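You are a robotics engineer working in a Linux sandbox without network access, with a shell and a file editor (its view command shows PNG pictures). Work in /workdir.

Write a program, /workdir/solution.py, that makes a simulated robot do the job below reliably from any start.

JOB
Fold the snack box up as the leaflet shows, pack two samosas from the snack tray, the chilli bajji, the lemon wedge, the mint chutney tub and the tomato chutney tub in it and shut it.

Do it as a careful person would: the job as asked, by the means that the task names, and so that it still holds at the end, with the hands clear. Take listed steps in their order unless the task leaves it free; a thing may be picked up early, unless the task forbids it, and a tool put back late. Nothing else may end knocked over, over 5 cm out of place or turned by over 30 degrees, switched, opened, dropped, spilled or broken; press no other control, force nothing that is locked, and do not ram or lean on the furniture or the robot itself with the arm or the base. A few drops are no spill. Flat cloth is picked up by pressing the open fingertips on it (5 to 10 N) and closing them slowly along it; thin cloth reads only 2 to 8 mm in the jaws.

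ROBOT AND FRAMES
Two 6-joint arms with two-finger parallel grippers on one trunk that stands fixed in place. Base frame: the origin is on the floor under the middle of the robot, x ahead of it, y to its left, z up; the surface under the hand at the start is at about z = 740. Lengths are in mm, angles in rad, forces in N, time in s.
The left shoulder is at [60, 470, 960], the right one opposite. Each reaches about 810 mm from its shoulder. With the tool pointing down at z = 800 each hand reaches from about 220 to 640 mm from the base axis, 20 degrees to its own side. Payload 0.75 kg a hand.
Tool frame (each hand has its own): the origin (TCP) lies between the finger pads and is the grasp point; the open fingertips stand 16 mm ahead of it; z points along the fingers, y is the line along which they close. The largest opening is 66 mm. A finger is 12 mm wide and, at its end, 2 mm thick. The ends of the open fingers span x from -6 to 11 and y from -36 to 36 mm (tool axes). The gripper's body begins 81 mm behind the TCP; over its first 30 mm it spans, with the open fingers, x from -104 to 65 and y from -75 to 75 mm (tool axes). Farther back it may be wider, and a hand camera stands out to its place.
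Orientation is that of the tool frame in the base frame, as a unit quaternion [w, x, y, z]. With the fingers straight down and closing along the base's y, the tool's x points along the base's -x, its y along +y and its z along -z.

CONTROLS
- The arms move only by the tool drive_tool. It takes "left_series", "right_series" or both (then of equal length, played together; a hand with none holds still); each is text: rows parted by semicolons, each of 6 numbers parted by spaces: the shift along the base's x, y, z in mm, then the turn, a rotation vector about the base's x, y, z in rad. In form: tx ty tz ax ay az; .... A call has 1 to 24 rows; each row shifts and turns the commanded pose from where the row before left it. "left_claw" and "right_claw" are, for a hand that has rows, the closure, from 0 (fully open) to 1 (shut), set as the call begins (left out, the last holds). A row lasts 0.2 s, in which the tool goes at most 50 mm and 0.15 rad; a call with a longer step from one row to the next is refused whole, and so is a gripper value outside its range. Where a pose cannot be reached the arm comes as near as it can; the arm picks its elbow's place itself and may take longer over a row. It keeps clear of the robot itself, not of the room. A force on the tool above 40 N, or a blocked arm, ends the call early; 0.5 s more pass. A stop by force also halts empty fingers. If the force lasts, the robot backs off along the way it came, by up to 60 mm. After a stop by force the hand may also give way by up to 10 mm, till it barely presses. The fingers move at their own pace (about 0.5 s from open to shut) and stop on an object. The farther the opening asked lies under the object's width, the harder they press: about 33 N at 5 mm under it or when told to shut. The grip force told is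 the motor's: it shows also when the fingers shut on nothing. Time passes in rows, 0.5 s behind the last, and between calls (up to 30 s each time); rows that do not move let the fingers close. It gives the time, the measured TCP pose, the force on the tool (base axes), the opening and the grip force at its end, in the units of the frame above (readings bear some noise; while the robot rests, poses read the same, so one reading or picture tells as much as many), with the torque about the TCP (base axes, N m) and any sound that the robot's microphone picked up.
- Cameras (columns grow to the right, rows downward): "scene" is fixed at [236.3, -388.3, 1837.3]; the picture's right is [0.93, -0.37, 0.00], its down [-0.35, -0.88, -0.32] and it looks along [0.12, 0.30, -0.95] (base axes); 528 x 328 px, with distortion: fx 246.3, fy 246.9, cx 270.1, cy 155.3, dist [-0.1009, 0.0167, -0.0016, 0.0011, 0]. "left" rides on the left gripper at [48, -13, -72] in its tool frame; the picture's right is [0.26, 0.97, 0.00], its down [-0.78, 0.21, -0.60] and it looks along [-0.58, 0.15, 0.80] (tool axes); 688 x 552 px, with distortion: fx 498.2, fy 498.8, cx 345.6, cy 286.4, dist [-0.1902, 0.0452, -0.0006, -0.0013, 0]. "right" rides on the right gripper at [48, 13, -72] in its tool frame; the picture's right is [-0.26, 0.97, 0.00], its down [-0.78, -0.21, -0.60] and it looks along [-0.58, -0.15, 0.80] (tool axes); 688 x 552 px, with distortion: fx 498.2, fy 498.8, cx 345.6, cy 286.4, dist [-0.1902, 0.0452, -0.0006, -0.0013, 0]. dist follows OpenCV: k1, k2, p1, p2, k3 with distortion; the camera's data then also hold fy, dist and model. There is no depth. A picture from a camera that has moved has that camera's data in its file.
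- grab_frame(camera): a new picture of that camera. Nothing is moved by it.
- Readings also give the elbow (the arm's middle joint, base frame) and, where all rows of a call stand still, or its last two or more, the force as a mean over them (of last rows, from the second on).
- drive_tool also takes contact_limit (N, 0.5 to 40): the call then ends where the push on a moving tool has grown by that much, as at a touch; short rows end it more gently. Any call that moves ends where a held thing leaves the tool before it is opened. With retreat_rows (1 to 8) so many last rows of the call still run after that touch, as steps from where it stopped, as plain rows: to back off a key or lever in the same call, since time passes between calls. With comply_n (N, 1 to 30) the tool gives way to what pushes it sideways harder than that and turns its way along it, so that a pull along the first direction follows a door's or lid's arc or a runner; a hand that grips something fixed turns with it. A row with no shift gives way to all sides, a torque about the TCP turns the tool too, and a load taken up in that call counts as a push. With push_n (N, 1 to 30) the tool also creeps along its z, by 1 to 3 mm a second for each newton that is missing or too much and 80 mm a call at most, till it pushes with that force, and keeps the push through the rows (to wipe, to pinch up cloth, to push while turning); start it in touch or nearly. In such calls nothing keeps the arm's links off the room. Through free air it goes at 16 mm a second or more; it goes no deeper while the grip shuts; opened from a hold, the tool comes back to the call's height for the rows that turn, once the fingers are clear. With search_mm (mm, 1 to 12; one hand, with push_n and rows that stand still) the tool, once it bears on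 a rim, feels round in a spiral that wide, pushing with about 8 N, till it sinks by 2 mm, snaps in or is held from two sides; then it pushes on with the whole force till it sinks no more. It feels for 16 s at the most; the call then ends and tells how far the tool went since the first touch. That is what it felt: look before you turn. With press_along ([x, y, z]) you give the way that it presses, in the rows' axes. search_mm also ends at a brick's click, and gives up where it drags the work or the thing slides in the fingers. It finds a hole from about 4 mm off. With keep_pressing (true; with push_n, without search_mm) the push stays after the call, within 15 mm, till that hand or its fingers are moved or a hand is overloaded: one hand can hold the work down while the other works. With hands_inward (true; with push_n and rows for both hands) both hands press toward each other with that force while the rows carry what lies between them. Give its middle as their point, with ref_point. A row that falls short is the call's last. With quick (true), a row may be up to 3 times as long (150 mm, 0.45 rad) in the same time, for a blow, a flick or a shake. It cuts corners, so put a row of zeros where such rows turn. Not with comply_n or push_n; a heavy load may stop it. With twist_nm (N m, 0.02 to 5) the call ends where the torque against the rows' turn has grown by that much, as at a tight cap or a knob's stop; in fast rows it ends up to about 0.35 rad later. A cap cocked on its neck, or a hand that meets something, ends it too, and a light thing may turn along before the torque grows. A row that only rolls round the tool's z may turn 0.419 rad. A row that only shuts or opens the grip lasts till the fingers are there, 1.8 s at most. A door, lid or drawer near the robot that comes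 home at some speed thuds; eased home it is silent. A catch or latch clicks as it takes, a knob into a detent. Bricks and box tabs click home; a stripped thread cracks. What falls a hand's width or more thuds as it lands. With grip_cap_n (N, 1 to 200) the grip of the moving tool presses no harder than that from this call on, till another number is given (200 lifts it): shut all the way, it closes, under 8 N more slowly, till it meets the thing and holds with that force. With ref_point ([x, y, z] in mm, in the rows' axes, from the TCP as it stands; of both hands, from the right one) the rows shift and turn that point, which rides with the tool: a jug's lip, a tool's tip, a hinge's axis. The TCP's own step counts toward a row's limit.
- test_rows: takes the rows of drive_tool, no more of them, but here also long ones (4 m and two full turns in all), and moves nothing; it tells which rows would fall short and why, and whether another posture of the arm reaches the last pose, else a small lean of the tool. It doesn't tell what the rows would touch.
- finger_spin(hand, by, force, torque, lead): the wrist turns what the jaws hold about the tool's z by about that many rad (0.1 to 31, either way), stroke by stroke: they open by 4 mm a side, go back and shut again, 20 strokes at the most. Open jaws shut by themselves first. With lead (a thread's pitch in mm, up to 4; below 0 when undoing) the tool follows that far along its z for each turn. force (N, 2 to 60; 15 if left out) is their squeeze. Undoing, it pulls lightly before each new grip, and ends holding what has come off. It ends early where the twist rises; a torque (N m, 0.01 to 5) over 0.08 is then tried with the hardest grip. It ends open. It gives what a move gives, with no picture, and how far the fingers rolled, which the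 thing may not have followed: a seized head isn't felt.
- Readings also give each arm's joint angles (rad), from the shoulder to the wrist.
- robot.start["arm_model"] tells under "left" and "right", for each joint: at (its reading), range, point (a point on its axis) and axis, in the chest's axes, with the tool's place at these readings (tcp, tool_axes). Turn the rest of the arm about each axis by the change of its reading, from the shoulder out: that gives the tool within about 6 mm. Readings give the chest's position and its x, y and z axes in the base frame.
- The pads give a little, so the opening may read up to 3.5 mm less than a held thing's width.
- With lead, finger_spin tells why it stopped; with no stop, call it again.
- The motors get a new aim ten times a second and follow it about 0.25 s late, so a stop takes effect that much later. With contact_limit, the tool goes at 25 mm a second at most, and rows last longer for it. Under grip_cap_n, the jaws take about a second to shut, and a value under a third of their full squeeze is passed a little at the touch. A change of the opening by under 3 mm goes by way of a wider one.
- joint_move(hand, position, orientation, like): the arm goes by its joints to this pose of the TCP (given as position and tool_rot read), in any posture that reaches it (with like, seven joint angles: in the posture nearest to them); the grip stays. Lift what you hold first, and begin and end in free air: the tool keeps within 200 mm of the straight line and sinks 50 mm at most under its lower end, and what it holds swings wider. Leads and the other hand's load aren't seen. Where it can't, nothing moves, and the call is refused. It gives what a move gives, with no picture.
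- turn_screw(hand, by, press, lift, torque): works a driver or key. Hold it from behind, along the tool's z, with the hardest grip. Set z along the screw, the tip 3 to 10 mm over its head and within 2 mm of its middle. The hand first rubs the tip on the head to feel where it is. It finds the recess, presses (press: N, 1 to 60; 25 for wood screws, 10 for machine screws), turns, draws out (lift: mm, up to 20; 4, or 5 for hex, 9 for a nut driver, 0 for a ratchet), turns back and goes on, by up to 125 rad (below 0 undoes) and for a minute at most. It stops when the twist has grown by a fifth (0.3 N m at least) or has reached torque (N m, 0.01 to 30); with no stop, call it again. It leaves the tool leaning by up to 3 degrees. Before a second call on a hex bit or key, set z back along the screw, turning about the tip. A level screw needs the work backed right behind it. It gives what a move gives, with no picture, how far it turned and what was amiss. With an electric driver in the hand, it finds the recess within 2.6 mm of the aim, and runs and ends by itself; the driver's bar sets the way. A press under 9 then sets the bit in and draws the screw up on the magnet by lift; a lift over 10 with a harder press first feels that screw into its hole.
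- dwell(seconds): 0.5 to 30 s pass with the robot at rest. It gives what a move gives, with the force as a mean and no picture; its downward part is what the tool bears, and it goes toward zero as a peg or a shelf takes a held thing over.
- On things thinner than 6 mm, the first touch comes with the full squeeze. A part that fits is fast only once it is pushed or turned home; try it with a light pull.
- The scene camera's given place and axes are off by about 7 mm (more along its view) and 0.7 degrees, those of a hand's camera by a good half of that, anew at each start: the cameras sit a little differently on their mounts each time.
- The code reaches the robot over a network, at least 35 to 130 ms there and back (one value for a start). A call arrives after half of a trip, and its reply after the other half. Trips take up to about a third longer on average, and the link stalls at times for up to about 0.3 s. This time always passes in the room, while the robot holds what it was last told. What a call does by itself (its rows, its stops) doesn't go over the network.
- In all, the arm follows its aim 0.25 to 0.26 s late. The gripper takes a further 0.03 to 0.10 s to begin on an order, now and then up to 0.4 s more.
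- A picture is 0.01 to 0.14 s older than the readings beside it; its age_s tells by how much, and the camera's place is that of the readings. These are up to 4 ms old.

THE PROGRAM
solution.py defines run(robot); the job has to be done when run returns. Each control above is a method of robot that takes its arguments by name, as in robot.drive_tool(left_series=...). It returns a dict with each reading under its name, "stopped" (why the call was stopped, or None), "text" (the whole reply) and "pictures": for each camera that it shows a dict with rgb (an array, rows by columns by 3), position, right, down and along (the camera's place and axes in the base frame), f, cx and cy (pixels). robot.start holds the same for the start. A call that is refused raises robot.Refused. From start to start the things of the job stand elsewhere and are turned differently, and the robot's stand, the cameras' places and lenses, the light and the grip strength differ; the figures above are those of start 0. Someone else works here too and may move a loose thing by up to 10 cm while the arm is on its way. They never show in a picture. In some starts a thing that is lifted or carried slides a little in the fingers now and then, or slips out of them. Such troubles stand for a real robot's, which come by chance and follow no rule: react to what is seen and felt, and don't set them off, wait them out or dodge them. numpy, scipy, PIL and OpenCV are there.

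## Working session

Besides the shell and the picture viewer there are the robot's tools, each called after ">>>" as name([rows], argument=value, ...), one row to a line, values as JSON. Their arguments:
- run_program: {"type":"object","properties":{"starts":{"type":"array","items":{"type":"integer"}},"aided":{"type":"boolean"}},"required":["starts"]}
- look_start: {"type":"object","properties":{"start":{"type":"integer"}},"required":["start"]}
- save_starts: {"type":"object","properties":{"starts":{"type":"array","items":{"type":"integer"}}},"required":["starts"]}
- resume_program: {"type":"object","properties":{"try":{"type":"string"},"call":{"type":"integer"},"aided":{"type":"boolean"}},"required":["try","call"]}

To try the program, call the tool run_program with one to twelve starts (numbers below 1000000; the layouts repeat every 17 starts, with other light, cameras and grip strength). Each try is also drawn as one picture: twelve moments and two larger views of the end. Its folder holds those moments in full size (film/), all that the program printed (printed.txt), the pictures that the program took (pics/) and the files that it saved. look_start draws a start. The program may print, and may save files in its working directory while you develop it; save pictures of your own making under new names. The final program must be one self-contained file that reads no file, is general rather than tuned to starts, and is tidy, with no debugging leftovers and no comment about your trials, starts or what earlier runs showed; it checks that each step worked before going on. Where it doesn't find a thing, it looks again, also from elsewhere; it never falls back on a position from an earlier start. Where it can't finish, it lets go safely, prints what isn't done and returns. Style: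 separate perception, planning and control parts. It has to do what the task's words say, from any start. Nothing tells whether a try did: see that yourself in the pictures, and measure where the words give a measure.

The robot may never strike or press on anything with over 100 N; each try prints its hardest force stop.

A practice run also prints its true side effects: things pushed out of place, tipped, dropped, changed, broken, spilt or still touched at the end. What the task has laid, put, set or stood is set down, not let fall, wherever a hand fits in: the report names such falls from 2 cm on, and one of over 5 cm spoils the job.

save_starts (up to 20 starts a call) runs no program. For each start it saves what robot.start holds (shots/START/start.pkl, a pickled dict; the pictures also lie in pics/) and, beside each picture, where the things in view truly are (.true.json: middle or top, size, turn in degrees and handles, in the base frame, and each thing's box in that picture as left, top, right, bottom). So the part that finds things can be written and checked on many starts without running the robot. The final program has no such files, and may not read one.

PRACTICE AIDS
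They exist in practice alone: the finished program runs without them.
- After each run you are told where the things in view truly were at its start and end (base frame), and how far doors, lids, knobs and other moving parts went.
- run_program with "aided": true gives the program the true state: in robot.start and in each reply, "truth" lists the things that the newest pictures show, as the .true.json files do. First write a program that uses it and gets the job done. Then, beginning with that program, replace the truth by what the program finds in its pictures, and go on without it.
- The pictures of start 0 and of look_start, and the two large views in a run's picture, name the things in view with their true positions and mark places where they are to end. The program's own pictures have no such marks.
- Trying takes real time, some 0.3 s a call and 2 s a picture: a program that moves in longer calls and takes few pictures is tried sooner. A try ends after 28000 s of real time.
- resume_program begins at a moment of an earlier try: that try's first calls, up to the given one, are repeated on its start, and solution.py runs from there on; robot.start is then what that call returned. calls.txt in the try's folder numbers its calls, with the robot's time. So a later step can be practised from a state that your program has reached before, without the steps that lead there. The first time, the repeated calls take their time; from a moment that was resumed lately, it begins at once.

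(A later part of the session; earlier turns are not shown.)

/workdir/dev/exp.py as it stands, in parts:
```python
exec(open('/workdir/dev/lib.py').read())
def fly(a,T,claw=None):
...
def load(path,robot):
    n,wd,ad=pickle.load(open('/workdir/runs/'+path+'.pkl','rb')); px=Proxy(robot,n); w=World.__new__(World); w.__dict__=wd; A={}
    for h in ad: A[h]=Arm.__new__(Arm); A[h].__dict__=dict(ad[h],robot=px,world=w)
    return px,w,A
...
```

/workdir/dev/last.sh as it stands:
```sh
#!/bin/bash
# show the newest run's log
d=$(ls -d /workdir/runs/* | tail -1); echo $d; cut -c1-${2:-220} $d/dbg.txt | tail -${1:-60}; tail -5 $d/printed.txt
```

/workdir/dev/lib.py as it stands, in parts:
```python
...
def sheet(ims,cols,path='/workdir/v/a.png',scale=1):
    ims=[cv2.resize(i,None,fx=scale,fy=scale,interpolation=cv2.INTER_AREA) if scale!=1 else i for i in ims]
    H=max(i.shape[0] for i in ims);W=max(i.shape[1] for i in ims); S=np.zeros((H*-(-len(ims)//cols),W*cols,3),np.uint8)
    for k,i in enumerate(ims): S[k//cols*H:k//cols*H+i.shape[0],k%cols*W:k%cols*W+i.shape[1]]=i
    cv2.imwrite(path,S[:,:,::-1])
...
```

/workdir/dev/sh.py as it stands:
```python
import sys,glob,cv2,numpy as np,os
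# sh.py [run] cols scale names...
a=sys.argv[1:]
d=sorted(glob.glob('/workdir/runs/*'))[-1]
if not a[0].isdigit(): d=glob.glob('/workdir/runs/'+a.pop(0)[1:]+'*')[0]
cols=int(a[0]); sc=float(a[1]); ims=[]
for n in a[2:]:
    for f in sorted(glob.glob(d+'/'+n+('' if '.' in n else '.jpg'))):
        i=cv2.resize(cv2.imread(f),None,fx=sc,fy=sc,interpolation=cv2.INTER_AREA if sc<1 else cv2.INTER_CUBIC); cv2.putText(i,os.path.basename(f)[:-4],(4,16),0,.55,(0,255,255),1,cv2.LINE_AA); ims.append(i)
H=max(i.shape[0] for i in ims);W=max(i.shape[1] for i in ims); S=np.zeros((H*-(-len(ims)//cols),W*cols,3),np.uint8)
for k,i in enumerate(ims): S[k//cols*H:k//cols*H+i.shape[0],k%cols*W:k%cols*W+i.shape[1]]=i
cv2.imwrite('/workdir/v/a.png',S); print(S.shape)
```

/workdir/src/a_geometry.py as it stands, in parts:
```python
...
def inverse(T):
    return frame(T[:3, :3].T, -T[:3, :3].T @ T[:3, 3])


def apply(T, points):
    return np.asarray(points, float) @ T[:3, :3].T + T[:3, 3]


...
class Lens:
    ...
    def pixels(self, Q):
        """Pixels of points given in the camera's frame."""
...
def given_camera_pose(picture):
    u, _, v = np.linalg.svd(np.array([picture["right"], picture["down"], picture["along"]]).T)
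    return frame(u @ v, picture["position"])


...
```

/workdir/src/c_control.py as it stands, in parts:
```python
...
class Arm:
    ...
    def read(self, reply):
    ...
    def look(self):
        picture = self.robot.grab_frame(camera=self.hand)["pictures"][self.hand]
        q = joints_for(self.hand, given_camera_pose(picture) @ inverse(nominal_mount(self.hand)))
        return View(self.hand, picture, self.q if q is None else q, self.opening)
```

>>> resume_program(try="018_start8", call=28, aided=true)

```text
start 8: the program crashed; ended at 73 s after 7 calls; force stops 0; side effects: snack box right side is still touched; snack box left side is still touched; picture: runs/019_start8/film.png
truly, at the start (base frame, mm): snack box middle [422.0, 31.0, 741.0], turned 177.0 degrees; samosa middle [569.0, 425.0, 762.0], turned 92.0 degrees; snack box inside top [422.0, 29.0, 743.0], turned 177.0 degrees; samosa middle [505.0, 446.0, 762.0], turned 152.0 degrees; chilli bajji middle [412.0, 405.0, 756.0], turned -178.0 degrees; lemon wedge middle [405.0, 462.0, 755.0], turned -168.0 degrees; mint chutney tub middle [642.0, -427.0, 755.0], turned 151.0 degrees; tomato chutney tub middle [315.0, -388.0, 755.0], turned 179.0 degrees; snack box right back ear middle [295.0, -83.0, 741.0], turned to 0.0 degrees (shut 90.0, open 0.0); snack box back wall middle [415.0, -90.0, 741.0], turned to -0.0 degrees (shut 90.0, open 0.0); snack box right lid wing middle [298.0, -203.0, 741.0], turned to 0.0 degrees (shut 90.0, open 0.0); snack box lid middle [409.0, -205.0, 741.0], turned to 0.0 degrees (shut 90.0, open 0.0); snack box right side middle [301.0, 37.0, 741.0], turned to 0.0 degrees (shut 90.0, open 0.0); snack box left back ear middle [536.0,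 -96.0, 741.0], turned to 0.0 degrees (shut 90.0, open 0.0); snack box left lid wing middle [520.0, -214.0, 741.0], turned to 0.0 degrees (shut 90.0, open 0.0); snack box left side middle [542.0, 24.0, 741.0], turned to 0.0 degrees (shut 90.0, open 0.0)
truly, at the end (base frame, mm): snack box middle [436.0, 31.0, 792.0], turned 177.0 degrees; samosa middle [569.0, 425.0, 762.0], turned 92.0 degrees; snack box inside top [437.0, 29.0, 793.0], turned 177.0 degrees; samosa middle [505.0, 446.0, 762.0], turned 152.0 degrees; chilli bajji middle [412.0, 405.0, 756.0], turned -178.0 degrees; lemon wedge middle [405.0, 462.0, 755.0], turned -168.0 degrees; mint chutney tub middle [642.0, -427.0, 755.0], turned 151.0 degrees; snack box right side middle [335.0, 36.0, 857.0], turned to 5.4 degrees (shut 90.0, open 0.0); snack box left side middle [543.0, 25.0, 741.0], turned to 31.4 degrees (shut 90.0, open 0.0); snack box left front ear middle [549.0, 147.0, 742.0], turned to 0.1 degrees (shut 90.0, open 0.0); snack box right back ear middle [329.0, -84.0, 857.0], turned to 0.0 degrees (shut 90.0, open 0.0); snack box right front ear middle [341.0, 158.0, 857.0], turned to -0.0 degrees (shut 90.0, open 0.0); snack box front wall middle [443.0, 151.0, 793.0], turned to 3.3 degrees (shut 90.0, open 0.0); snack box wall top middle [445.0, 179.0, 794.0], turned to -0.0 degrees (shut 90.0, open 0.0); snack box left back ear middle [536.0, -95.0, 742.0], turned to 0.1 degrees (shut 90.0, open 0.0); snack box inner wall middle [448.0, 205.0, 796.0], turned to -0.0 degrees (shut 90.0, open 0.0)
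truly, parts that move: snack box right back ear turns from 90 (shut) to 0 (open) degrees: 0 at the start, 0 to 0 on the way, 0 at the end; snack box back wall turns from 90 (shut) to 0 (open) degrees: -0 at the start, -0 to 4.1 on the way, 4.1 at the end; snack box right lid wing turns from 90 (shut) to 0 (open) degrees: 0 at the start, 0 to 0 on the way, 0 at the end; snack box lid turns from 90 (shut) to 0 (open) degrees: 0 at the start, 0 to 0 on the way, 0 at the end; snack box right side turns from 90 (shut) to 0 (open) degrees: 0 at the start, 0 to 5.4 on the way, 5.4 at the end; snack box left back ear turns from 90 (shut) to 0 (open) degrees: 0 at the start, 0 to 0.1 on the way, 0.1 at the end; snack box left lid wing turns from 90 (shut) to 0 (open) degrees: 0 at the start, 0 to 0 on the way, 0 at the end; snack box left side turns from 90 (shut) to 0 (open) degrees: 0 at the start, 0 to 31.4 on the way, 31.4 at the end
Traceback (most recent call last):
  File "solution.py", line 10, in run
    ph=rad(np.linspace(a0,top,4)); a0=top; R.follow([arc(a) for a in ph],30,push=[F(a) for a in ph]); where(px,R,'lift%d'%top,off); snap(px,L,'s%d'%(k+1))
                                           ~~~~~~~~^^^^^^^^^^^^^^^^^^^^^^^^^^^^^^^^^^^^^^^^^^^^^^^^^
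  File "/workdir/src/c_control.py", line 137, in follow
    raise Trouble("a pose is out of the %s arm's reach" % self.hand)
<run_path>.Trouble: a pose is out of the right arm's reach
```

```bash
cd /workdir; dev/last.sh 42 190; python dev/sh.py 3 0.6 s2 s4 t1 t2 film/0[69]*.png 
```

```text
/workdir/runs/019_start8
[30] lift15 r tip [ -0.9 135.   62.5] err [-0.9 -1.7 -1. ] F [-10.9  15.8   3. ] ex [-2.7 -7.   1.6] w 66.0
[31] s1 box [425.0, 31.0, 765.0] 177.0 tilt 14 | Rside=3.9 Lside=14.0 front=1.7 back=4.1
[32] lift25 r tip [ -0.8 121.3 100.2] err [-0.8 -1.  -2.9] F [-10.7  16.6   2.7] ex [-2.  -7.   1.8] w 66.0
[33] s2 box [430.0, 31.0, 780.0] 177.0 tilt 23 | Rside=4.8 Lside=23.4 front=2.7
[34] lift33 r tip [  0.  104.9 129.9] err [ 0.  -1.1 -2.6] F [-11.9  17.3   2. ] ex [-3.1 -6.1  1.4] w 66.0
[35] s3 box [436.0, 31.0, 792.0] 177.0 tilt 31 | Rside=5.4 Lside=31.4 front=3.3
    ph=rad(np.linspace(a0,top,4)); a0=top; R.follow([arc(a) for a in ph],30,push=[F(a) for a in ph]); where(px,R,'lift%d'%top,off); snap(px,L,'s%d'%(k+1))
                                           ~~~~~~~~^^^^^^^^^^^^^^^^^^^^^^^^^^^^^^^^^^^^^^^^^^^^^^^^^
  File "/workdir/src/c_control.py", line 137, in follow
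    raise Trouble("a pose is out of the %s arm's reach" % self.hand)
<run_path>.Trouble: a pose is out of the right arm's reach
(331, 1239, 3)
```

View /workdir/v/a.png

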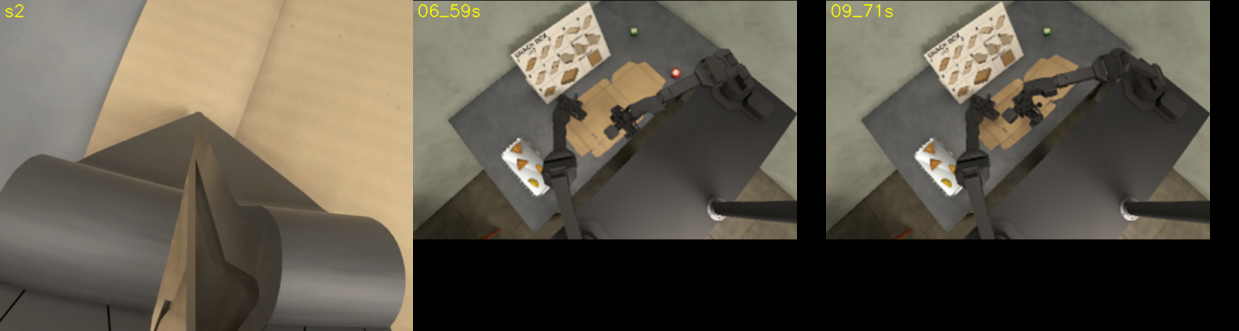

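```bash
cd /workdir && cat > dev/top.py <<'EOF'
exec(open('/workdir/dev/lib.py').read())
ims=[];c=4.5
for k in range(17):
    st=pickle.load(open('/workdir/shots/%d/start.pkl'%k,'rb')); p=st['pictures']['scene']; L=Lens(p); C=given_camera_pose(p)
    Y,X=np.meshgrid(np.arange(720,-720,-c),np.arange(960,60,-c)); uv=L.pixels(apply(inverse(C),np.stack([X,Y,0*X+742],-1))).astype(np.float32)
    im=cv2.remap((255*(p['rgb']/255.)**.7).astype(np.uint8),uv[...,0],uv[...,1],cv2.INTER_LINEAR); px=lambda x,y:(int((720-y)/c),int((960-x)/c))
    for x in(185,400,600): cv2.line(im,px(x,720),px(x,-720),(255,255,0),1)
    cv2.line(im,px(60,0),px(960,0),(255,255,0),1)
    things={}
    for f in glob.glob('/workdir/shots/%d/**/*.true.json'%k,recursive=True)+glob.glob('/workdir/pics/*start%d_*.true.json'%k):
        t=json.load(open(f)); t=t['things'] if isinstance(t,dict) else t
        for a in t: things[a['name']]=a
    for n,a in things.items():
        if 'tub' in n: cv2.circle(im,px(*a['centre'][:2]),6,(255,0,255),1)
    cv2.putText(im,str(k),(3,15),0,.6,(0,255,255),2); ims.append(im)
sheet(ims,4)
EOF
python dev/top.py
```

```text
(no output)
```

View /workdir/v/a.png

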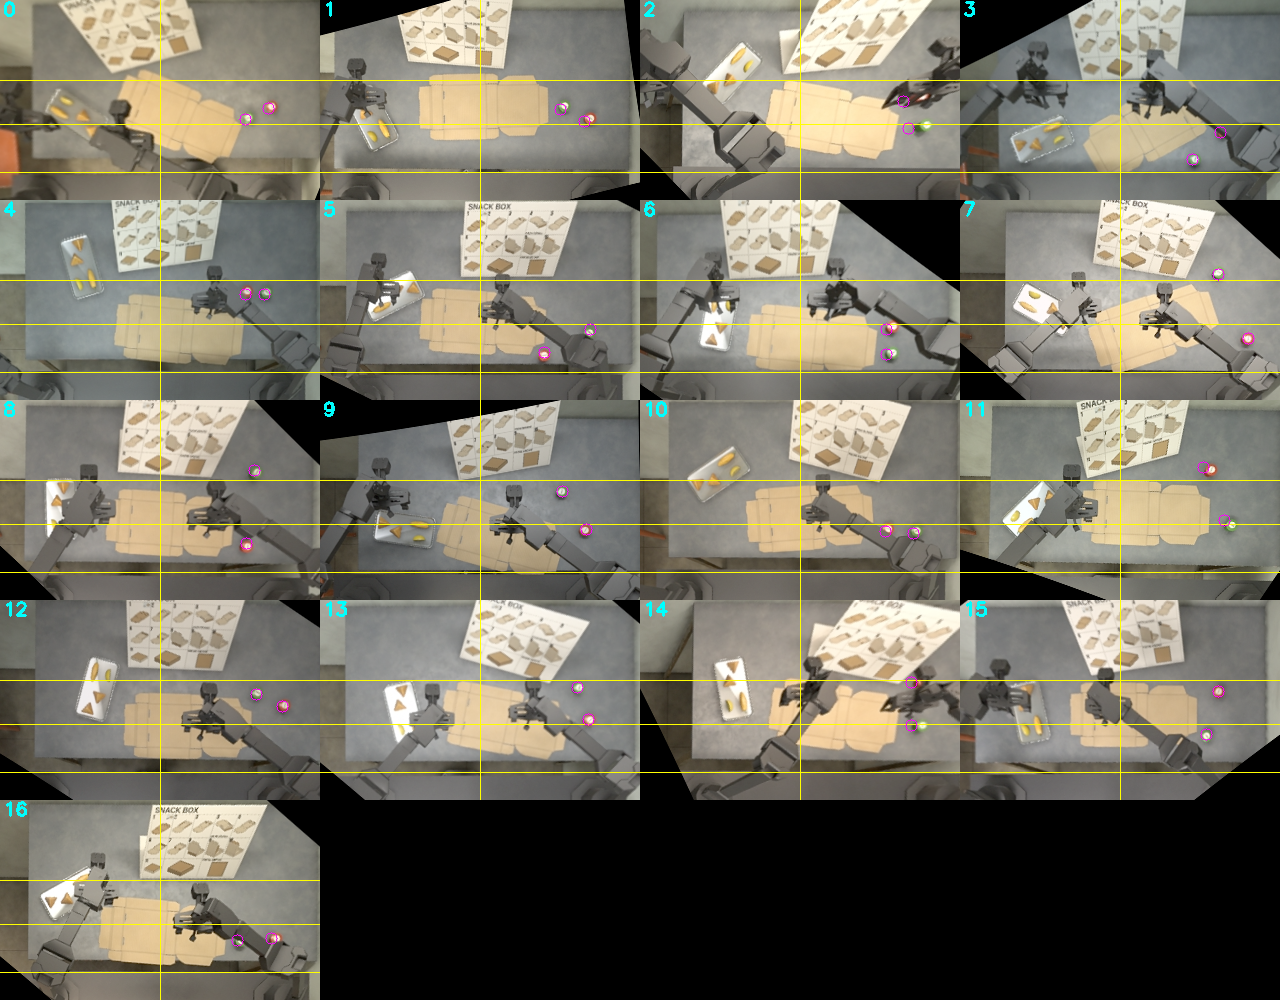

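```bash
cd /workdir; ls; ls src dev runs | head -80; wc -l src/* dev/*.py; cat src/a_geometry.py
```

```text
dev
pics
runs
shots
solution.py
src
start0
v
dev:
__pycache__
armerr.pkl
c1.py
c2.py
cam.py
e1.py
e2.py
exp.py
f1.py
f2.py
f3.py
g1.py
id1.py
id2.py
id3.py
id4.py
kin.py
last.sh
lib.py
mounts.pkl
o1.py
piv.py
r1.py
sh.py
t1.py
top.py

runs:
002_start1
003_start1
004_start1
004_start9
005_start1
005_start11
006_start1
007_start8
008_start8
009_start8
010_start8
011_start8
012_start4
012_start8
013_start8
014_start8
015_start8
016_start8
017_start8
018_start8
019_start8

src:
a_geometry.py
b_perception.py
c_control.py
  271 src/a_geometry.py
  383 src/b_perception.py
  162 src/c_control.py
   14 dev/c1.py
    6 dev/c2.py
   28 dev/cam.py
   25 dev/e1.py
   24 dev/e2.py
   29 dev/exp.py
   17 dev/f1.py
   12 dev/f2.py
   63 dev/f3.py
   10 dev/g1.py
   14 dev/id1.py
   21 dev/id2.py
   23 dev/id3.py
   10 dev/id4.py
   40 dev/kin.py
   44 dev/lib.py
   65 dev/o1.py
   20 dev/piv.py
   16 dev/r1.py
   12 dev/sh.py
   14 dev/t1.py
   16 dev/top.py
 1339 total
"""Fold a roll-end snack box, pack it and shut it with two soft arms.

The file has five parts: geometry (arms, cameras, the box), perception, control,
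planning (poses and paths) and the job itself.  Lengths are in mm, angles in rad
unless a name or a comment says degrees.
"""
import cv2
import numpy as np
from scipy.ndimage import map_coordinates
from scipy.spatial.transform import Rotation

# ======================================================================================
# Geometry
# ======================================================================================

HANDS = ("left", "right")
SIDE = {"left": -1, "right": 1}
OTHER = {"left": "right", "right": "left"}
TABLE_Z = 740.0
EX, EY, EZ = np.eye(3)
rad = np.radians


class Trouble(Exception):
    """A step that could not be done."""


def vec(*values):
    return np.array(values, float)


def unit(v):
    return np.asarray(v, float) / np.linalg.norm(v)


def wrap(angle):
    return (angle + np.pi) % (2 * np.pi) - np.pi


def rot_y(a):
    c, s = np.cos(a), np.sin(a)
    return np.array([[c, 0, s], [0, 1.0, 0], [-s, 0, c]])


def rot_z(a):
    c, s = np.cos(a), np.sin(a)
    return np.array([[c, -s, 0], [s, c, 0], [0, 0, 1.0]])


def rot(rotvec):
    return cv2.Rodrigues(np.asarray(rotvec, float))[0]


def rotvec(R):
    return Rotation.from_matrix(R).as_rotvec()


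def frame(R=None, p=(0, 0, 0)):
    T = np.eye(4)
    if R is not None:
        T[:3, :3] = R
    T[:3, 3] = p
    return T


def inverse(T):
    return frame(T[:3, :3].T, -T[:3, :3].T @ T[:3, 3])


def apply(T, points):
    return np.asarray(points, float) @ T[:3, :3].T + T[:3, 3]


def turned_about(point, turn):
    R = rot(turn)
    return frame(R, point - R @ point)


def step_between(A, B):
    """Shift and rotation vector, in base axes, that take pose A to pose B."""
    return B[:3, 3] - A[:3, 3], rotvec(B[:3, :3] @ A[:3, :3].T)


def blend(A, B, u):
    shift, turn = step_between(A, B)
    return frame(rot(turn * u) @ A[:3, :3], A[:3, 3] + shift * u)


# ---- arms ----------------------------------------------------------------------------

UPPER_ARM = vec(60, 0, 300)
FOREARM = 300.0
WRIST_TO_TCP = 200.0
OPEN = 66.0                     # largest opening of the jaws
TIP = vec(3.5, 0, 16)           # the middle between the fingertips, in the tool frame


def shoulder(hand):
    return vec(60, -470 * SIDE[hand], 960)


def arm_chain(hand, q):
    """Tool pose, and a point and the axis of each of the six joints."""
    s = SIDE[hand]
    waist = rot_z(s * q[0])
    upper = waist @ rot_y(q[1])
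    fore = upper @ rot_y(q[2])
    rolled = fore @ rot_z(s * q[3])
    pitched = rolled @ rot_y(q[4])
    R = pitched @ rot_z(s * q[5])
    top = shoulder(hand)
    elbow = top + upper @ UPPER_ARM
    wrist = elbow + fore[:, 2] * FOREARM
    points = np.array([top, top, elbow, wrist, wrist, wrist])
    axes = np.array([s * EZ, waist[:, 1], waist[:, 1], s * fore[:, 2], rolled[:, 1],
                     s * pitched[:, 2]])
    return frame(R, wrist + R[:, 2] * WRIST_TO_TCP), points, axes


def forward(hand, q):
    return arm_chain(hand, q)[0]


def joints_for(hand, T):
    """Joint angles for a tool pose (elbow up, wrist not flipped), or None out of reach."""
    s = SIDE[hand]
    wrist = T[:3, 3] - WRIST_TO_TCP * T[:3, 2] - shoulder(hand)
    heading, out = np.arctan2(wrist[1], wrist[0]), np.hypot(wrist[0], wrist[1])
    upper, skew = np.linalg.norm(UPPER_ARM), np.arctan2(UPPER_ARM[0], UPPER_ARM[2])
    c = (wrist @ wrist - upper ** 2 - FOREARM ** 2) / (2 * upper * FOREARM)
    if abs(c) > 1:
        return None
    bend = np.arccos(c)
    lift = np.arctan2(out, wrist[2]) - np.arctan2(FOREARM * np.sin(bend), upper + FOREARM * c)
    M = (rot_z(heading) @ rot_y(lift + bend)).T @ T[:3, :3]
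    return vec(s * heading, lift - skew, bend + skew, s * np.arctan2(M[1, 2], M[0, 2]),
               np.arccos(np.clip(M[2, 2], -1, 1)), s * np.arctan2(M[2, 1], -M[2, 0]))


# ---- cameras -------------------------------------------------------------------------

class Lens:
    def __init__(self, picture):
        self.focal = vec(picture["f"], picture.get("fy", picture["f"]))
        self.centre = vec(picture["cx"], picture["cy"])
        self.dist = np.asarray(picture.get("dist", np.zeros(5)), float)
        self.size = vec(*picture["rgb"].shape[1::-1])
        self.field = np.linalg.norm(self.rays([[0, 0], self.size])[:, :2], axis=1).max()

    def pixels(self, Q):
        """Pixels of points given in the camera's frame."""
        depth = np.maximum(Q[..., 2], 1e-3)
        x, y = Q[..., 0] / depth, Q[..., 1] / depth
        k1, k2, p1, p2, k3 = self.dist
        r2 = np.minimum(x * x + y * y, 2.5)
        scale = 1 + r2 * (k1 + r2 * (k2 + r2 * k3))
        u = x * scale + 2 * p1 * x * y + p2 * (r2 + 2 * x * x)
        v = y * scale + 2 * p2 * x * y + p1 * (r2 + 2 * y * y)
        return np.stack([u, v], -1) * self.focal + self.centre

    def rays(self, pixels):
        K = np.array([[self.focal[0], 0, self.centre[0]], [0, self.focal[1], self.centre[1]],
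                      [0, 0, 1]])
        flat = cv2.undistortPointsIter(np.asarray(pixels, float).reshape(-1, 1, 2), K, self.dist,
                                       None, None, (cv2.TERM_CRITERIA_COUNT, 15, 0))[:, 0]
        return np.c_[flat, np.ones(len(flat))]

    def shows(self, Q, margin=4):
        uv = self.pixels(Q)
        return ((Q[..., 2] > 10) & (np.hypot(Q[..., 0], Q[..., 1]) < self.field * Q[..., 2])
                & (uv > margin).all(-1) & (uv < self.size - 1 - margin).all(-1))


def given_camera_pose(picture):
    u, _, v = np.linalg.svd(np.array([picture["right"], picture["down"], picture["along"]]).T)
    return frame(u @ v, picture["position"])


# ---- the box -------------------------------------------------------------------------
# Box frame: origin on the table under the middle of the floor panel, x toward the front
# (the double wall), z up.  A name ending in + or - is the panel on that side in y.

CARD = 2.9
HALF = 96.6                     # from the middle of the floor to its creases
WALL = 48.2


class Panel:
    """A flat piece of the blank; its outline begins and ends at its crease."""

    def __init__(self, parent, outline, creased=()):
        self.parent = parent
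        self.outline = np.array(outline, float)
        self.creased = creased          # outline segments that carry another panel
        a, b = self.outline[0], self.outline[-1]
        self.pivot = np.r_[(a + b) / 2, CARD / 2]
        along = np.r_[unit(b - a), 0]
        out = np.cross(EZ, along)
        self.out = out * np.sign(out[:2] @ (self.outline.mean(0) - a))
        self.axis = np.cross(self.out, EZ)


def _both_halves(half):
    return list(half) + [(x, -y) for x, y in reversed(half)]


def _blank():
    panels = {
        "floor": Panel(None, _both_halves([(-HALF, HALF), (HALF, HALF)]), (0, 1, 2)),
        "front": Panel("floor", _both_halves([(HALF, HALF), (144.6, HALF)]), (1,)),
        "top": Panel("front", _both_halves([(144.6, 94), (151.5, 94)]), (1,)),
        "inner": Panel("top", _both_halves([(151.5, 94), (195.4, 91.1), (195.4, 69),
                                            (198.3, 67.5), (198.3, 36.5), (195.4, 35)])),
        "back": Panel("floor", _both_halves([(-HALF, HALF), (-144.8, HALF)]), (1,)),
        "lid": Panel("back", _both_halves([(-144.8, 92.1), (-327.9, 92.1)]), (0, 1, 2)),
        "flap": Panel("lid", _both_halves([(-327.9, 87), (-366.9, 75.4)])),
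    }
    for sign, s in (("+", 1), ("-", -1)):
        def mirrored(points):
            return [(x, s * y) for x, y in points]
        panels["side" + sign] = Panel("floor", mirrored(
            [(93.3, HALF), (93.3, 144.9), (-93.3, 144.9), (-93.3, HALF)]), (0, 2))
        panels["front ear" + sign] = Panel("side" + sign, mirrored(
            [(93.3, 98.5), (151.2, 98.5), (151.2, 133), (131.3, 142.9), (93.3, 142.9)]))
        panels["back ear" + sign] = Panel("side" + sign, mirrored(
            [(-93.3, 99), (-150.3, 99), (-150.3, 132.8), (-130, 142.9), (-93.3, 142.9)]))
        panels["wing" + sign] = Panel("lid", mirrored(
            [(-151.5, 92.1), (-153.2, 98.2), (-158.8, 107.3), (-168, 116), (-180, 123.6),
             (-195.3, 132), (-305.7, 132), (-321.1, 92.1)]))
    return panels


PANELS = _blank()
CREASES = [name for name in PANELS if name != "floor"]
SLOTS = [np.array([(85.7, 34 * s), (90.2, 34 * s), (90.2, 70 * s), (85.7, 70 * s)])
         for s in (1, -1)]


def panel_frames(base, angles):
    """For each panel, the transform from its flat place in the box frame to where it is."""
    frames = {"floor": base}
    for name in CREASES:
        panel = PANELS[name]
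        frames[name] = frames[panel.parent] @ turned_about(panel.pivot,
                                                           panel.axis * angles.get(name, 0.0))
    return frames


def lineage(name):
    return [] if name == "floor" else [name] + lineage(PANELS[name].parent)


def inside_polygon(points, polygon):
    a, b = polygon, np.roll(polygon, -1, 0)
    x, y = points[:, :1], points[:, 1:2]
    rise = np.where(b[:, 1] == a[:, 1], 1e-9, b[:, 1] - a[:, 1])
    cross = a[:, 0] + (y - a[:, 1]) * (b[:, 0] - a[:, 0]) / rise
    return (((a[:, 1] > y) != (b[:, 1] > y)) & (x < cross)).sum(1) % 2 == 1


def ray_hits(frames, origin, directions):
    """Distances, in units of each direction, to every panel (inf where it is missed)."""
    hits = np.full((len(frames), len(directions)), np.inf)
    for i, (name, T) in enumerate(frames.items()):
        start = apply(inverse(T), origin)
        d = directions @ T[:3, :3]
        face = CARD if start[2] > CARD / 2 else 0.0
        t = (face - start[2]) / np.where(abs(d[:, 2]) < 1e-9, 1e-9, d[:, 2])
        ok = (t > 0) & inside_polygon(start[:2] + d[:, :2] * t[:, None], PANELS[name].outline)
        hits[i, ok] = t[ok]
    return hits
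```

```bash
cd /workdir; cat src/b_perception.py
```

```text
# ======================================================================================
# Perception
# ======================================================================================

class View:
    """One picture, with the maps that the fits use."""

    def __init__(self, camera, picture, q=None, opening=OPEN):
        self.camera, self.q, self.opening = camera, q, opening
        self.lens = Lens(picture)
        self.rgb = np.asarray(picture["rgb"])
        smooth = cv2.GaussianBlur(self.rgb.astype(np.float32), (0, 0), 0.8)
        self.smooth = smooth
        self.tan = np.log((smooth[..., 0] + 25) / (smooth[..., 2] + 25))
        self.light = np.log(smooth.mean(2) + 25)
        size = 3 if camera == "scene" else 9
        dark = (smooth.max(2) < 62) & (self.tan < 0.3)
        dark = cv2.morphologyEx(dark.astype(np.uint8), cv2.MORPH_OPEN, np.ones((size, size)))
        self.hidden = cv2.dilate(dark, np.ones((size + 2, size + 2)))


def sample(image, pixels, order=1):
    return map_coordinates(image, [pixels[..., 1], pixels[..., 0]], order=order, mode="nearest")


def strongest_steps(response, count):
    """Sub-pixel places (from the middle) and heights of the highest peaks in each row."""
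    middle = response[:, 1:-1]
    peaks = np.where((middle >= response[:, :-2]) & (middle > response[:, 2:]), middle, 0)
    best = np.argsort(-peaks, axis=1)[:, :count]
    a, b, c = (np.take_along_axis(response, best + k, 1) for k in (0, 1, 2))
    place = best + 1 - response.shape[1] // 2 + np.clip(
        0.5 * (a - c) / np.minimum(a - 2 * b + c, -1e-9), -0.5, 0.5)
    return place, np.take_along_axis(peaks, best, 1)


def nominal_mount(hand):
    s = SIDE[hand]
    along = unit([-0.5775, -0.153 * s, 0.802])
    right = vec(-0.256 * s, 0.9667, 0)
    right = unit(right - along * (along @ right))
    return frame(np.array([right, np.cross(along, right), along]).T, [48.4, 12.8 * s, -72.3])


def finger_edges(opening):
    """Points on the fingers' outlines (tool frame), directions along them and into them."""
    points, along, into = [], [], []
    for s in (-1, 1):
        def at(x, y, z):
            return vec(x, s * (opening / 2 + y), z)
        for a, b, first, last in ((at(-1.05, 0, 16), at(-21.15, 5.5, -40), 0.1, 0.9),
                                  (at(8.7, 2, 16), at(16.05, 17.5, -20), 0.06, 0.75),
                                  (at(8.7, 0, 16), at(-1.05, 0, 16), 0.2, 0.8)):
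            for u in np.linspace(first, last, 10):
                p = a + u * (b - a)
                points.append(p)
                along.append(unit(b - a))
                into.append(at(2, 2 + 0.15 * (16 - p[2]), p[2] - 6) - p)
    return np.array(points), np.array(along), np.array(into)


def outline_samples(spacing):
    """Points along the cut edges of the blank: panel, flat place, outward direction, weight."""
    rows = []
    shapes = [(name, p.outline, [i for i in range(len(p.outline) - 1) if i not in p.creased], 1)
              for name, p in PANELS.items()] + [("floor", slot, range(4), -1) for slot in SLOTS]
    for name, outline, segments, solid in shapes:
        for i in segments:
            a, b = outline[i], outline[(i + 1) % len(outline)]
            length = np.linalg.norm(b - a)
            if length < 8:
                continue
            out = vec(b[1] - a[1], a[0] - b[0]) / length
            if inside_polygon(((a + b) / 2 + out * 0.5)[None], outline)[0] == (solid > 0):
                out = -out
            count = max(2, int(length / spacing))
            for u in np.linspace(2.5 / length, 1 - 2.5 / length, count):
                rows.append((name, a + u * (b - a), out, min(1.0, 4 / count)))
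    names, places, outs, weights = zip(*rows)
    return np.array(names), np.array(places), np.array(outs), np.array(weights)


EDGE_PANEL, EDGE_PLACE, EDGE_OUT, EDGE_WEIGHT = outline_samples(6.0)


class World:
    """A Kalman filter over the box, its creases, the arms' errors and the cameras' mounts."""

    LOCAL = vec(0.8, 0.8, 0.8, 0.003, 0.003, 0.003)     # what the arm model leaves unexplained

    def __init__(self, scene_picture):
        spreads = {"box": [300, 300, 3], "scene": [7, 7, 10, 0.012, 0.012, 0.012]}
        for hand in HANDS:
            spreads[hand, "joints"] = rad([1, 1, 1, 2.5, 2.5, 3])
            spreads[hand, "stand"] = [1.5, 1.5, 1.2, 0.002, 0.002, 0.002]
            spreads[hand, "local"] = self.LOCAL
            spreads[hand, "mount"] = [3.5, 3.5, 3.5, 0.005, 0.005, 0.005]
        spreads.update({name: [1e-4] for name in CREASES})
        self.at, first = {}, 0
        for key, spread in spreads.items():
            self.at[key] = slice(first, first + len(spread))
            first += len(spread)
        self.x = np.zeros(first)
        self.P = np.diag(np.concatenate(list(spreads.values())) ** 2)
        self.scene = given_camera_pose(scene_picture)
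        self.last_seen_from = {}

    # ---- what the state says ---------------------------------------------------------

    def _nudge(self, key):
        v = self.x[self.at[key]]
        return frame(rot(v[3:]), v[:3])

    def _stand(self, hand):
        middle = frame(p=(420, 0, TABLE_Z))
        return middle @ self._nudge((hand, "stand")) @ inverse(middle)

    def box(self):
        x, y, yaw = self.x[self.at["box"]]
        return frame(rot_z(yaw), (x, y, TABLE_Z))

    def angle(self, name):
        return self.x[self.at[name]][0]

    def angles(self):
        return {name: self.angle(name) for name in CREASES}

    def frames(self):
        return panel_frames(self.box(), self.angles())

    def spread(self, key):
        return np.sqrt(np.diag(self.P)[self.at[key]])

    def tool(self, hand, q):
        """Where the tool truly is when the joints read q."""
        return (self._stand(hand) @ forward(hand, q + self.x[self.at[hand, "joints"]])
                @ self._nudge((hand, "local")))

    def readings_for(self, hand, T):
        """What the joints read when the tool truly is at T (None out of reach)."""
        q = joints_for(hand, inverse(self._stand(hand)) @ T @ inverse(self._nudge((hand, "local"))))
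        return None if q is None else q - self.x[self.at[hand, "joints"]]

    def mount(self, hand):
        v, nominal = self.x[self.at[hand, "mount"]], nominal_mount(hand)
        return frame(rot(v[3:]) @ nominal[:3, :3], nominal[:3, 3] + v[:3])

    def camera(self, view):
        if view.camera == "scene":
            v = self.x[self.at["scene"]]
            return frame(rot(v[3:]) @ self.scene[:3, :3], self.scene[:3, 3] + v[:3])
        return self.tool(view.camera, view.q) @ self.mount(view.camera)

    # ---- changes that the robot knows of ---------------------------------------------

    def assume(self, key, value, spread):
        at = self.at[key]
        self.x[at] = value
        self.P[at, :] = 0
        self.P[:, at] = 0
        self.P[at, at] = np.diag(np.atleast_1d(spread) ** 2.0)

    def loosen(self, key, spread):
        self.P[self.at[key], self.at[key]] += np.diag(np.atleast_1d(spread) ** 2.0)

    def _arm_moved(self, view):
        T, before = forward(view.camera, view.q), self.last_seen_from.get(view.camera)
        self.last_seen_from[view.camera] = T
        if before is not None:
            shift, turn = step_between(before, T)
            keep = 0.95 * np.exp(-np.linalg.norm(shift) / 200 - np.linalg.norm(turn))
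            at = self.at[view.camera, "local"]
            self.x[at] *= keep
            self.P[at, :] *= keep
            self.P[:, at] *= keep
            self.loosen((view.camera, "local"), self.LOCAL * np.sqrt(1 - keep ** 2))

    # ---- derivatives -----------------------------------------------------------------

    def _camera_jacobian(self, view, points, gradient):
        """Change of gradient . (point as the camera sees it) with each state."""
        J = np.zeros((len(points), len(self.x)))

        def rigid(key, centre, axes):
            J[:, self.at[key]] = -np.c_[gradient @ axes, np.cross(points - centre, gradient) @ axes]

        eye = self.camera(view)[:3, 3]
        if view.camera == "scene":
            rigid("scene", eye, np.eye(3))
            return J
        hand = view.camera
        tool, joints, axes = arm_chain(hand, view.q + self.x[self.at[hand, "joints"]])
        rigid((hand, "stand"), vec(420, 0, TABLE_Z), np.eye(3))
        rigid((hand, "local"), tool[:3, 3], tool[:3, :3])
        rigid((hand, "mount"), eye, tool[:3, :3])
        J[:, self.at[hand, "joints"]] = -np.array(
            [np.cross(points - p, gradient) @ a for p, a in zip(joints, axes)]).T
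        return J

    def _box_jacobian(self, frames, panels, points, gradient):
        J = np.zeros((len(points), len(self.x)))
        J[:, self.at["box"]] = np.c_[gradient[:, :2],
                                     np.cross(points - frames["floor"][:3, 3], gradient)[:, 2]]
        for name in set(panels):
            rows = panels == name
            for crease in lineage(name):
                T, panel = frames[crease], PANELS[crease]
                J[rows, self.at[crease].start] = (
                    np.cross(points[rows] - apply(T, panel.pivot), gradient[rows])
                    @ (T[:3, :3] @ panel.axis))
        return J

    # ---- fitting edges ---------------------------------------------------------------

    def _fit(self, measure, widest):
        """Iterated update from edge searches; gives the last search and which points agree."""
        x0, P0 = self.x.copy(), self.P.copy()
        found = None
        for reach in [r for r in (60, 40, 26, 16, 10, 6, 4) if r <= widest]:
            found = measure(P0, reach)
            if found is None:
                self.x = x0
                return None, None
            J, places, heights, noise, weight = (found[k] for k in
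                                                 ("J", "places", "heights", "noise", "weight"))
            start = self.x.copy()
            for tolerance in (reach / 2, reach / 4, reach / 6):
                miss = places - (J @ (self.x - start))[:, None]
                scale = np.maximum(noise, tolerance)[:, None]
                belief = heights / (1 + (miss / scale) ** 2)
                pick = belief.argmax(1)[:, None]
                w = weight * np.take_along_axis(belief, pick, 1)[:, 0] / scale[:, 0] ** 2
                target = np.take_along_axis(places, pick, 1)[:, 0] + J @ (start - x0)
                P = np.linalg.solve(np.eye(len(x0)) + P0 @ (J.T * w) @ J, P0)
                self.x = x0 + P @ (J.T @ (w * target))
        self.P = (P + P.T) / 2
        miss = abs(places - (J @ (self.x - start))[:, None])
        return found, ((miss < 2 * noise[:, None]) & (heights > 0.3)).any(1)

    @staticmethod
    def _across(view, Q, along, outward):
        """Pixels of edge points (camera frame), outward normals and their gradients."""
        uv = view.lens.pixels(Q)
        tangent = view.lens.pixels(Q + 0.3 * along) - uv
        normal = np.c_[-tangent[:, 1], tangent[:, 0]]
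        normal /= np.maximum(np.linalg.norm(normal, axis=1, keepdims=True), 1e-9)
        side = (normal * (view.lens.pixels(Q + 0.3 * outward) - uv)).sum(1)
        normal *= np.where(side < 0, -1, 1)[:, None]
        gradient = np.array([((view.lens.pixels(Q + 0.1 * e) - uv) * normal).sum(1) / 0.1
                             for e in np.eye(3)]).T
        return uv, normal, gradient

    def see_fingers(self, view):
        """Find the camera's place on the hand from the fingers' outlines; gives the share seen."""
        hand = view.camera
        points, along, into = finger_edges(view.opening)

        def measure(_, reach):
            C = self.mount(hand)
            R = C[:3, :3]
            uv, normal, gradient = self._across(view, apply(inverse(C), points), along @ R, -into @ R)
            line = uv[:, None] + np.arange(-reach, reach + 1)[None, :, None] * normal[:, None]
            profile = sample(view.light, line)
            darkest = np.percentile(sample(view.light, uv - 0.0 * normal), 10)
            response = np.gradient(profile, axis=1) * (np.roll(profile, 3, 1) < darkest + 0.7)
            places, heights = strongest_steps(response, 3)
            gradient = gradient @ R.T
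            J = np.zeros((len(points), len(self.x)))
            J[:, self.at[hand, "mount"]] = -np.c_[gradient, np.cross(points - C[:3, 3], gradient)]
            return dict(J=J, places=places, heights=np.clip(heights / 0.1 - 0.3, 0, 1),
                        noise=np.full(len(points), 0.6), weight=np.full(len(points), 0.3))

        _, agree = self._fit(measure, 60)
        return agree.mean()

    def _own_fingers(self, view):
        """Mask of the part of a hand's picture that its own fingers cover."""
        mask = np.zeros(view.light.shape, np.uint8)
        to_camera = inverse(self.mount(view.camera))
        for s in (-1, 1):
            corners = FINGER_HULL * [1, s, 1] + [0, s * view.opening / 2, 0]
            pairs = (corners[:, None] + corners[None]).reshape(-1, 3) / 2
            uv = view.lens.pixels(apply(to_camera, pairs))
            cv2.fillConvexPoly(mask, cv2.convexHull(np.clip(uv, -2000, 2000).astype(np.int32)), 1)
        return cv2.dilate(mask, np.ones((9, 9)))

    def _box_edges(self, view, frames):
        """The cut edges that this view should show, each on the face turned to the camera."""
        C = self.camera(view)
        eye = C[:3, 3]
        points, outward, along = (np.zeros((len(EDGE_PANEL), 3)) for _ in range(3))
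        facing = np.zeros(len(EDGE_PANEL))
        for name, T in frames.items():
            rows = EDGE_PANEL == name
            count = rows.sum()
            height = apply(inverse(T), eye)[2] - CARD / 2
            points[rows] = apply(T, np.c_[EDGE_PLACE[rows], np.full(count, CARD * (height > 0))])
            outward[rows] = np.c_[EDGE_OUT[rows], np.zeros(count)] @ T[:3, :3].T
            along[rows] = np.cross(T[:3, 2], outward[rows])
            facing[rows] = abs(height) / np.linalg.norm(points[rows] - eye, axis=1)
        Q = apply(inverse(C), points)
        ok = view.lens.shows(Q) & (facing > 0.12)
        ok[ok] = ray_hits(frames, eye, (points - 0.3 * outward - eye)[ok]).min(0) > 1 - 2 / Q[ok, 2]
        R = C[:3, :3]
        uv, normal, gradient = self._across(view, Q[ok], along[ok] @ R, outward[ok] @ R)
        if not ok.any():
            return None
        beyond = view.lens.rays(uv + normal * (3 * view.lens.focal[0] / Q[ok, 2:] + 1)) @ R.T
        on_card = np.isfinite(ray_hits(frames, eye, beyond).min(0))
        return dict(panels=EDGE_PANEL[ok], points=points[ok], uv=uv, normal=normal,
                    gradient=gradient @ R.T, on_card=on_card, weight=EDGE_WEIGHT[ok],
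                    depth=Q[ok, 2])

    def see_box(self, view):
        """Update from one picture; gives, for each panel, the edge points sought and found."""
        hidden = view.hidden
        if view.camera != "scene":
            self._arm_moved(view)
            hidden = hidden | self._own_fingers(view)

        def measure(P0, reach):
            frames = self.frames()
            e = self._box_edges(view, frames)
            if e is None:
                return None
            J = (self._camera_jacobian(view, e["points"], e["gradient"])
                 + self._box_jacobian(frames, e["panels"], e["points"], e["gradient"]))
            offsets = np.arange(-reach, reach + 1)
            line = e["uv"][:, None] + offsets[None, :, None] * e["normal"][:, None]
            free = (sample(hidden, line, 0) == 0) & (line > 1).all(2) & (line < view.lens.size - 2).all(2)
            tan_drop = -np.gradient(sample(view.tan, line), axis=1) / 0.06
            light_step = abs(np.gradient(sample(view.light, line), axis=1)) / 0.05
            response = np.where(e["on_card"][:, None], light_step * (reach <= 6), tan_drop)
            expected = np.sqrt(((J @ P0) * J).sum(1))
            response *= free & (abs(offsets) <= 3.5 * expected[:, None] + 4)
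            places, heights = strongest_steps(response, 3)
            noise = np.hypot(0.4, np.where(e["on_card"], 0.8, 0.4) * view.lens.focal[0] / e["depth"])
            clear = free[:, max(0, reach - 3):reach + 4].all(1)
            e.update(J=J, places=places, heights=np.clip(heights - 0.4, 0, 1), noise=noise,
                     weight=e["weight"] * np.where(e["on_card"], 0.3, 1), clear=clear)
            return e

        found, agree = self._fit(measure, 10 if view.camera == "scene" else 60)
        view.edges, view.agree = found, agree
        if found is None:
            return {}
        sought = found["clear"] & ~found["on_card"]
        return {name: (int((sought & (found["panels"] == name)).sum()),
                       int((sought & agree & (found["panels"] == name)).sum()))
                for name in PANELS}


FINGER_HULL = vec((8.7, 0, 16), (8.7, 2, 16), (-1, 0, 16), (-1, 2, 16), (17, 4, -24),
                  (17, 19.5, -24), (-21, 5.5, -40), (-21, 26, -40), (-30, 8, -62), (15, 30, -48))


def find_blank(world, view):
    """Coarse place (x, y, yaw) of the flat blank in the scene picture, and how well it fits."""
    cell = 5.0
    X, Y = np.meshgrid(np.arange(-250, 1150, cell), np.arange(-900, 900, cell))
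    Q = apply(inverse(world.camera(view)), np.stack([X, Y, np.full(X.shape, TABLE_Z + CARD)], -1))
    uv = view.lens.pixels(Q)
    seen = view.lens.shows(Q, 1) & (sample(view.hidden, uv, 0) == 0)
    tan = sample(view.tan, uv)
    near = seen & (abs(X - 450) < 220) & (abs(Y) < 420)
    low, high = np.percentile(tan[near], [15, 92])
    evidence = (np.clip((tan - (low + high) / 2) / (high - low) * 4, -1, 1) * seen).astype(np.float32)
    best, half = (-np.inf, None), 84
    for yaw in rad(np.arange(0, 360, 3)):
        shape = np.zeros((2 * half + 1,) * 2, np.uint8)
        for panel in PANELS.values():
            corners = panel.outline @ rot_z(yaw)[:2, :2].T / cell + half
            cv2.fillPoly(shape, [np.round(corners * 16).astype(np.int32)], 1, shift=4)
        ring = cv2.dilate(shape, np.ones((9, 9))) - shape
        rim = shape - cv2.erode(shape, np.ones((9, 9)))
        template = (0.3 * shape + rim - 1.3 * ring).astype(np.float32)
        score = cv2.matchTemplate(evidence, template / abs(template).sum(), cv2.TM_CCORR)
        row, col = np.unravel_index(score.argmax(), score.shape)
        if score[row, col] > best[0]:
            best = score[row, col], vec(X[0, col + half], Y[row + half, 0], wrap(yaw))
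    return best[1], best[0]
```

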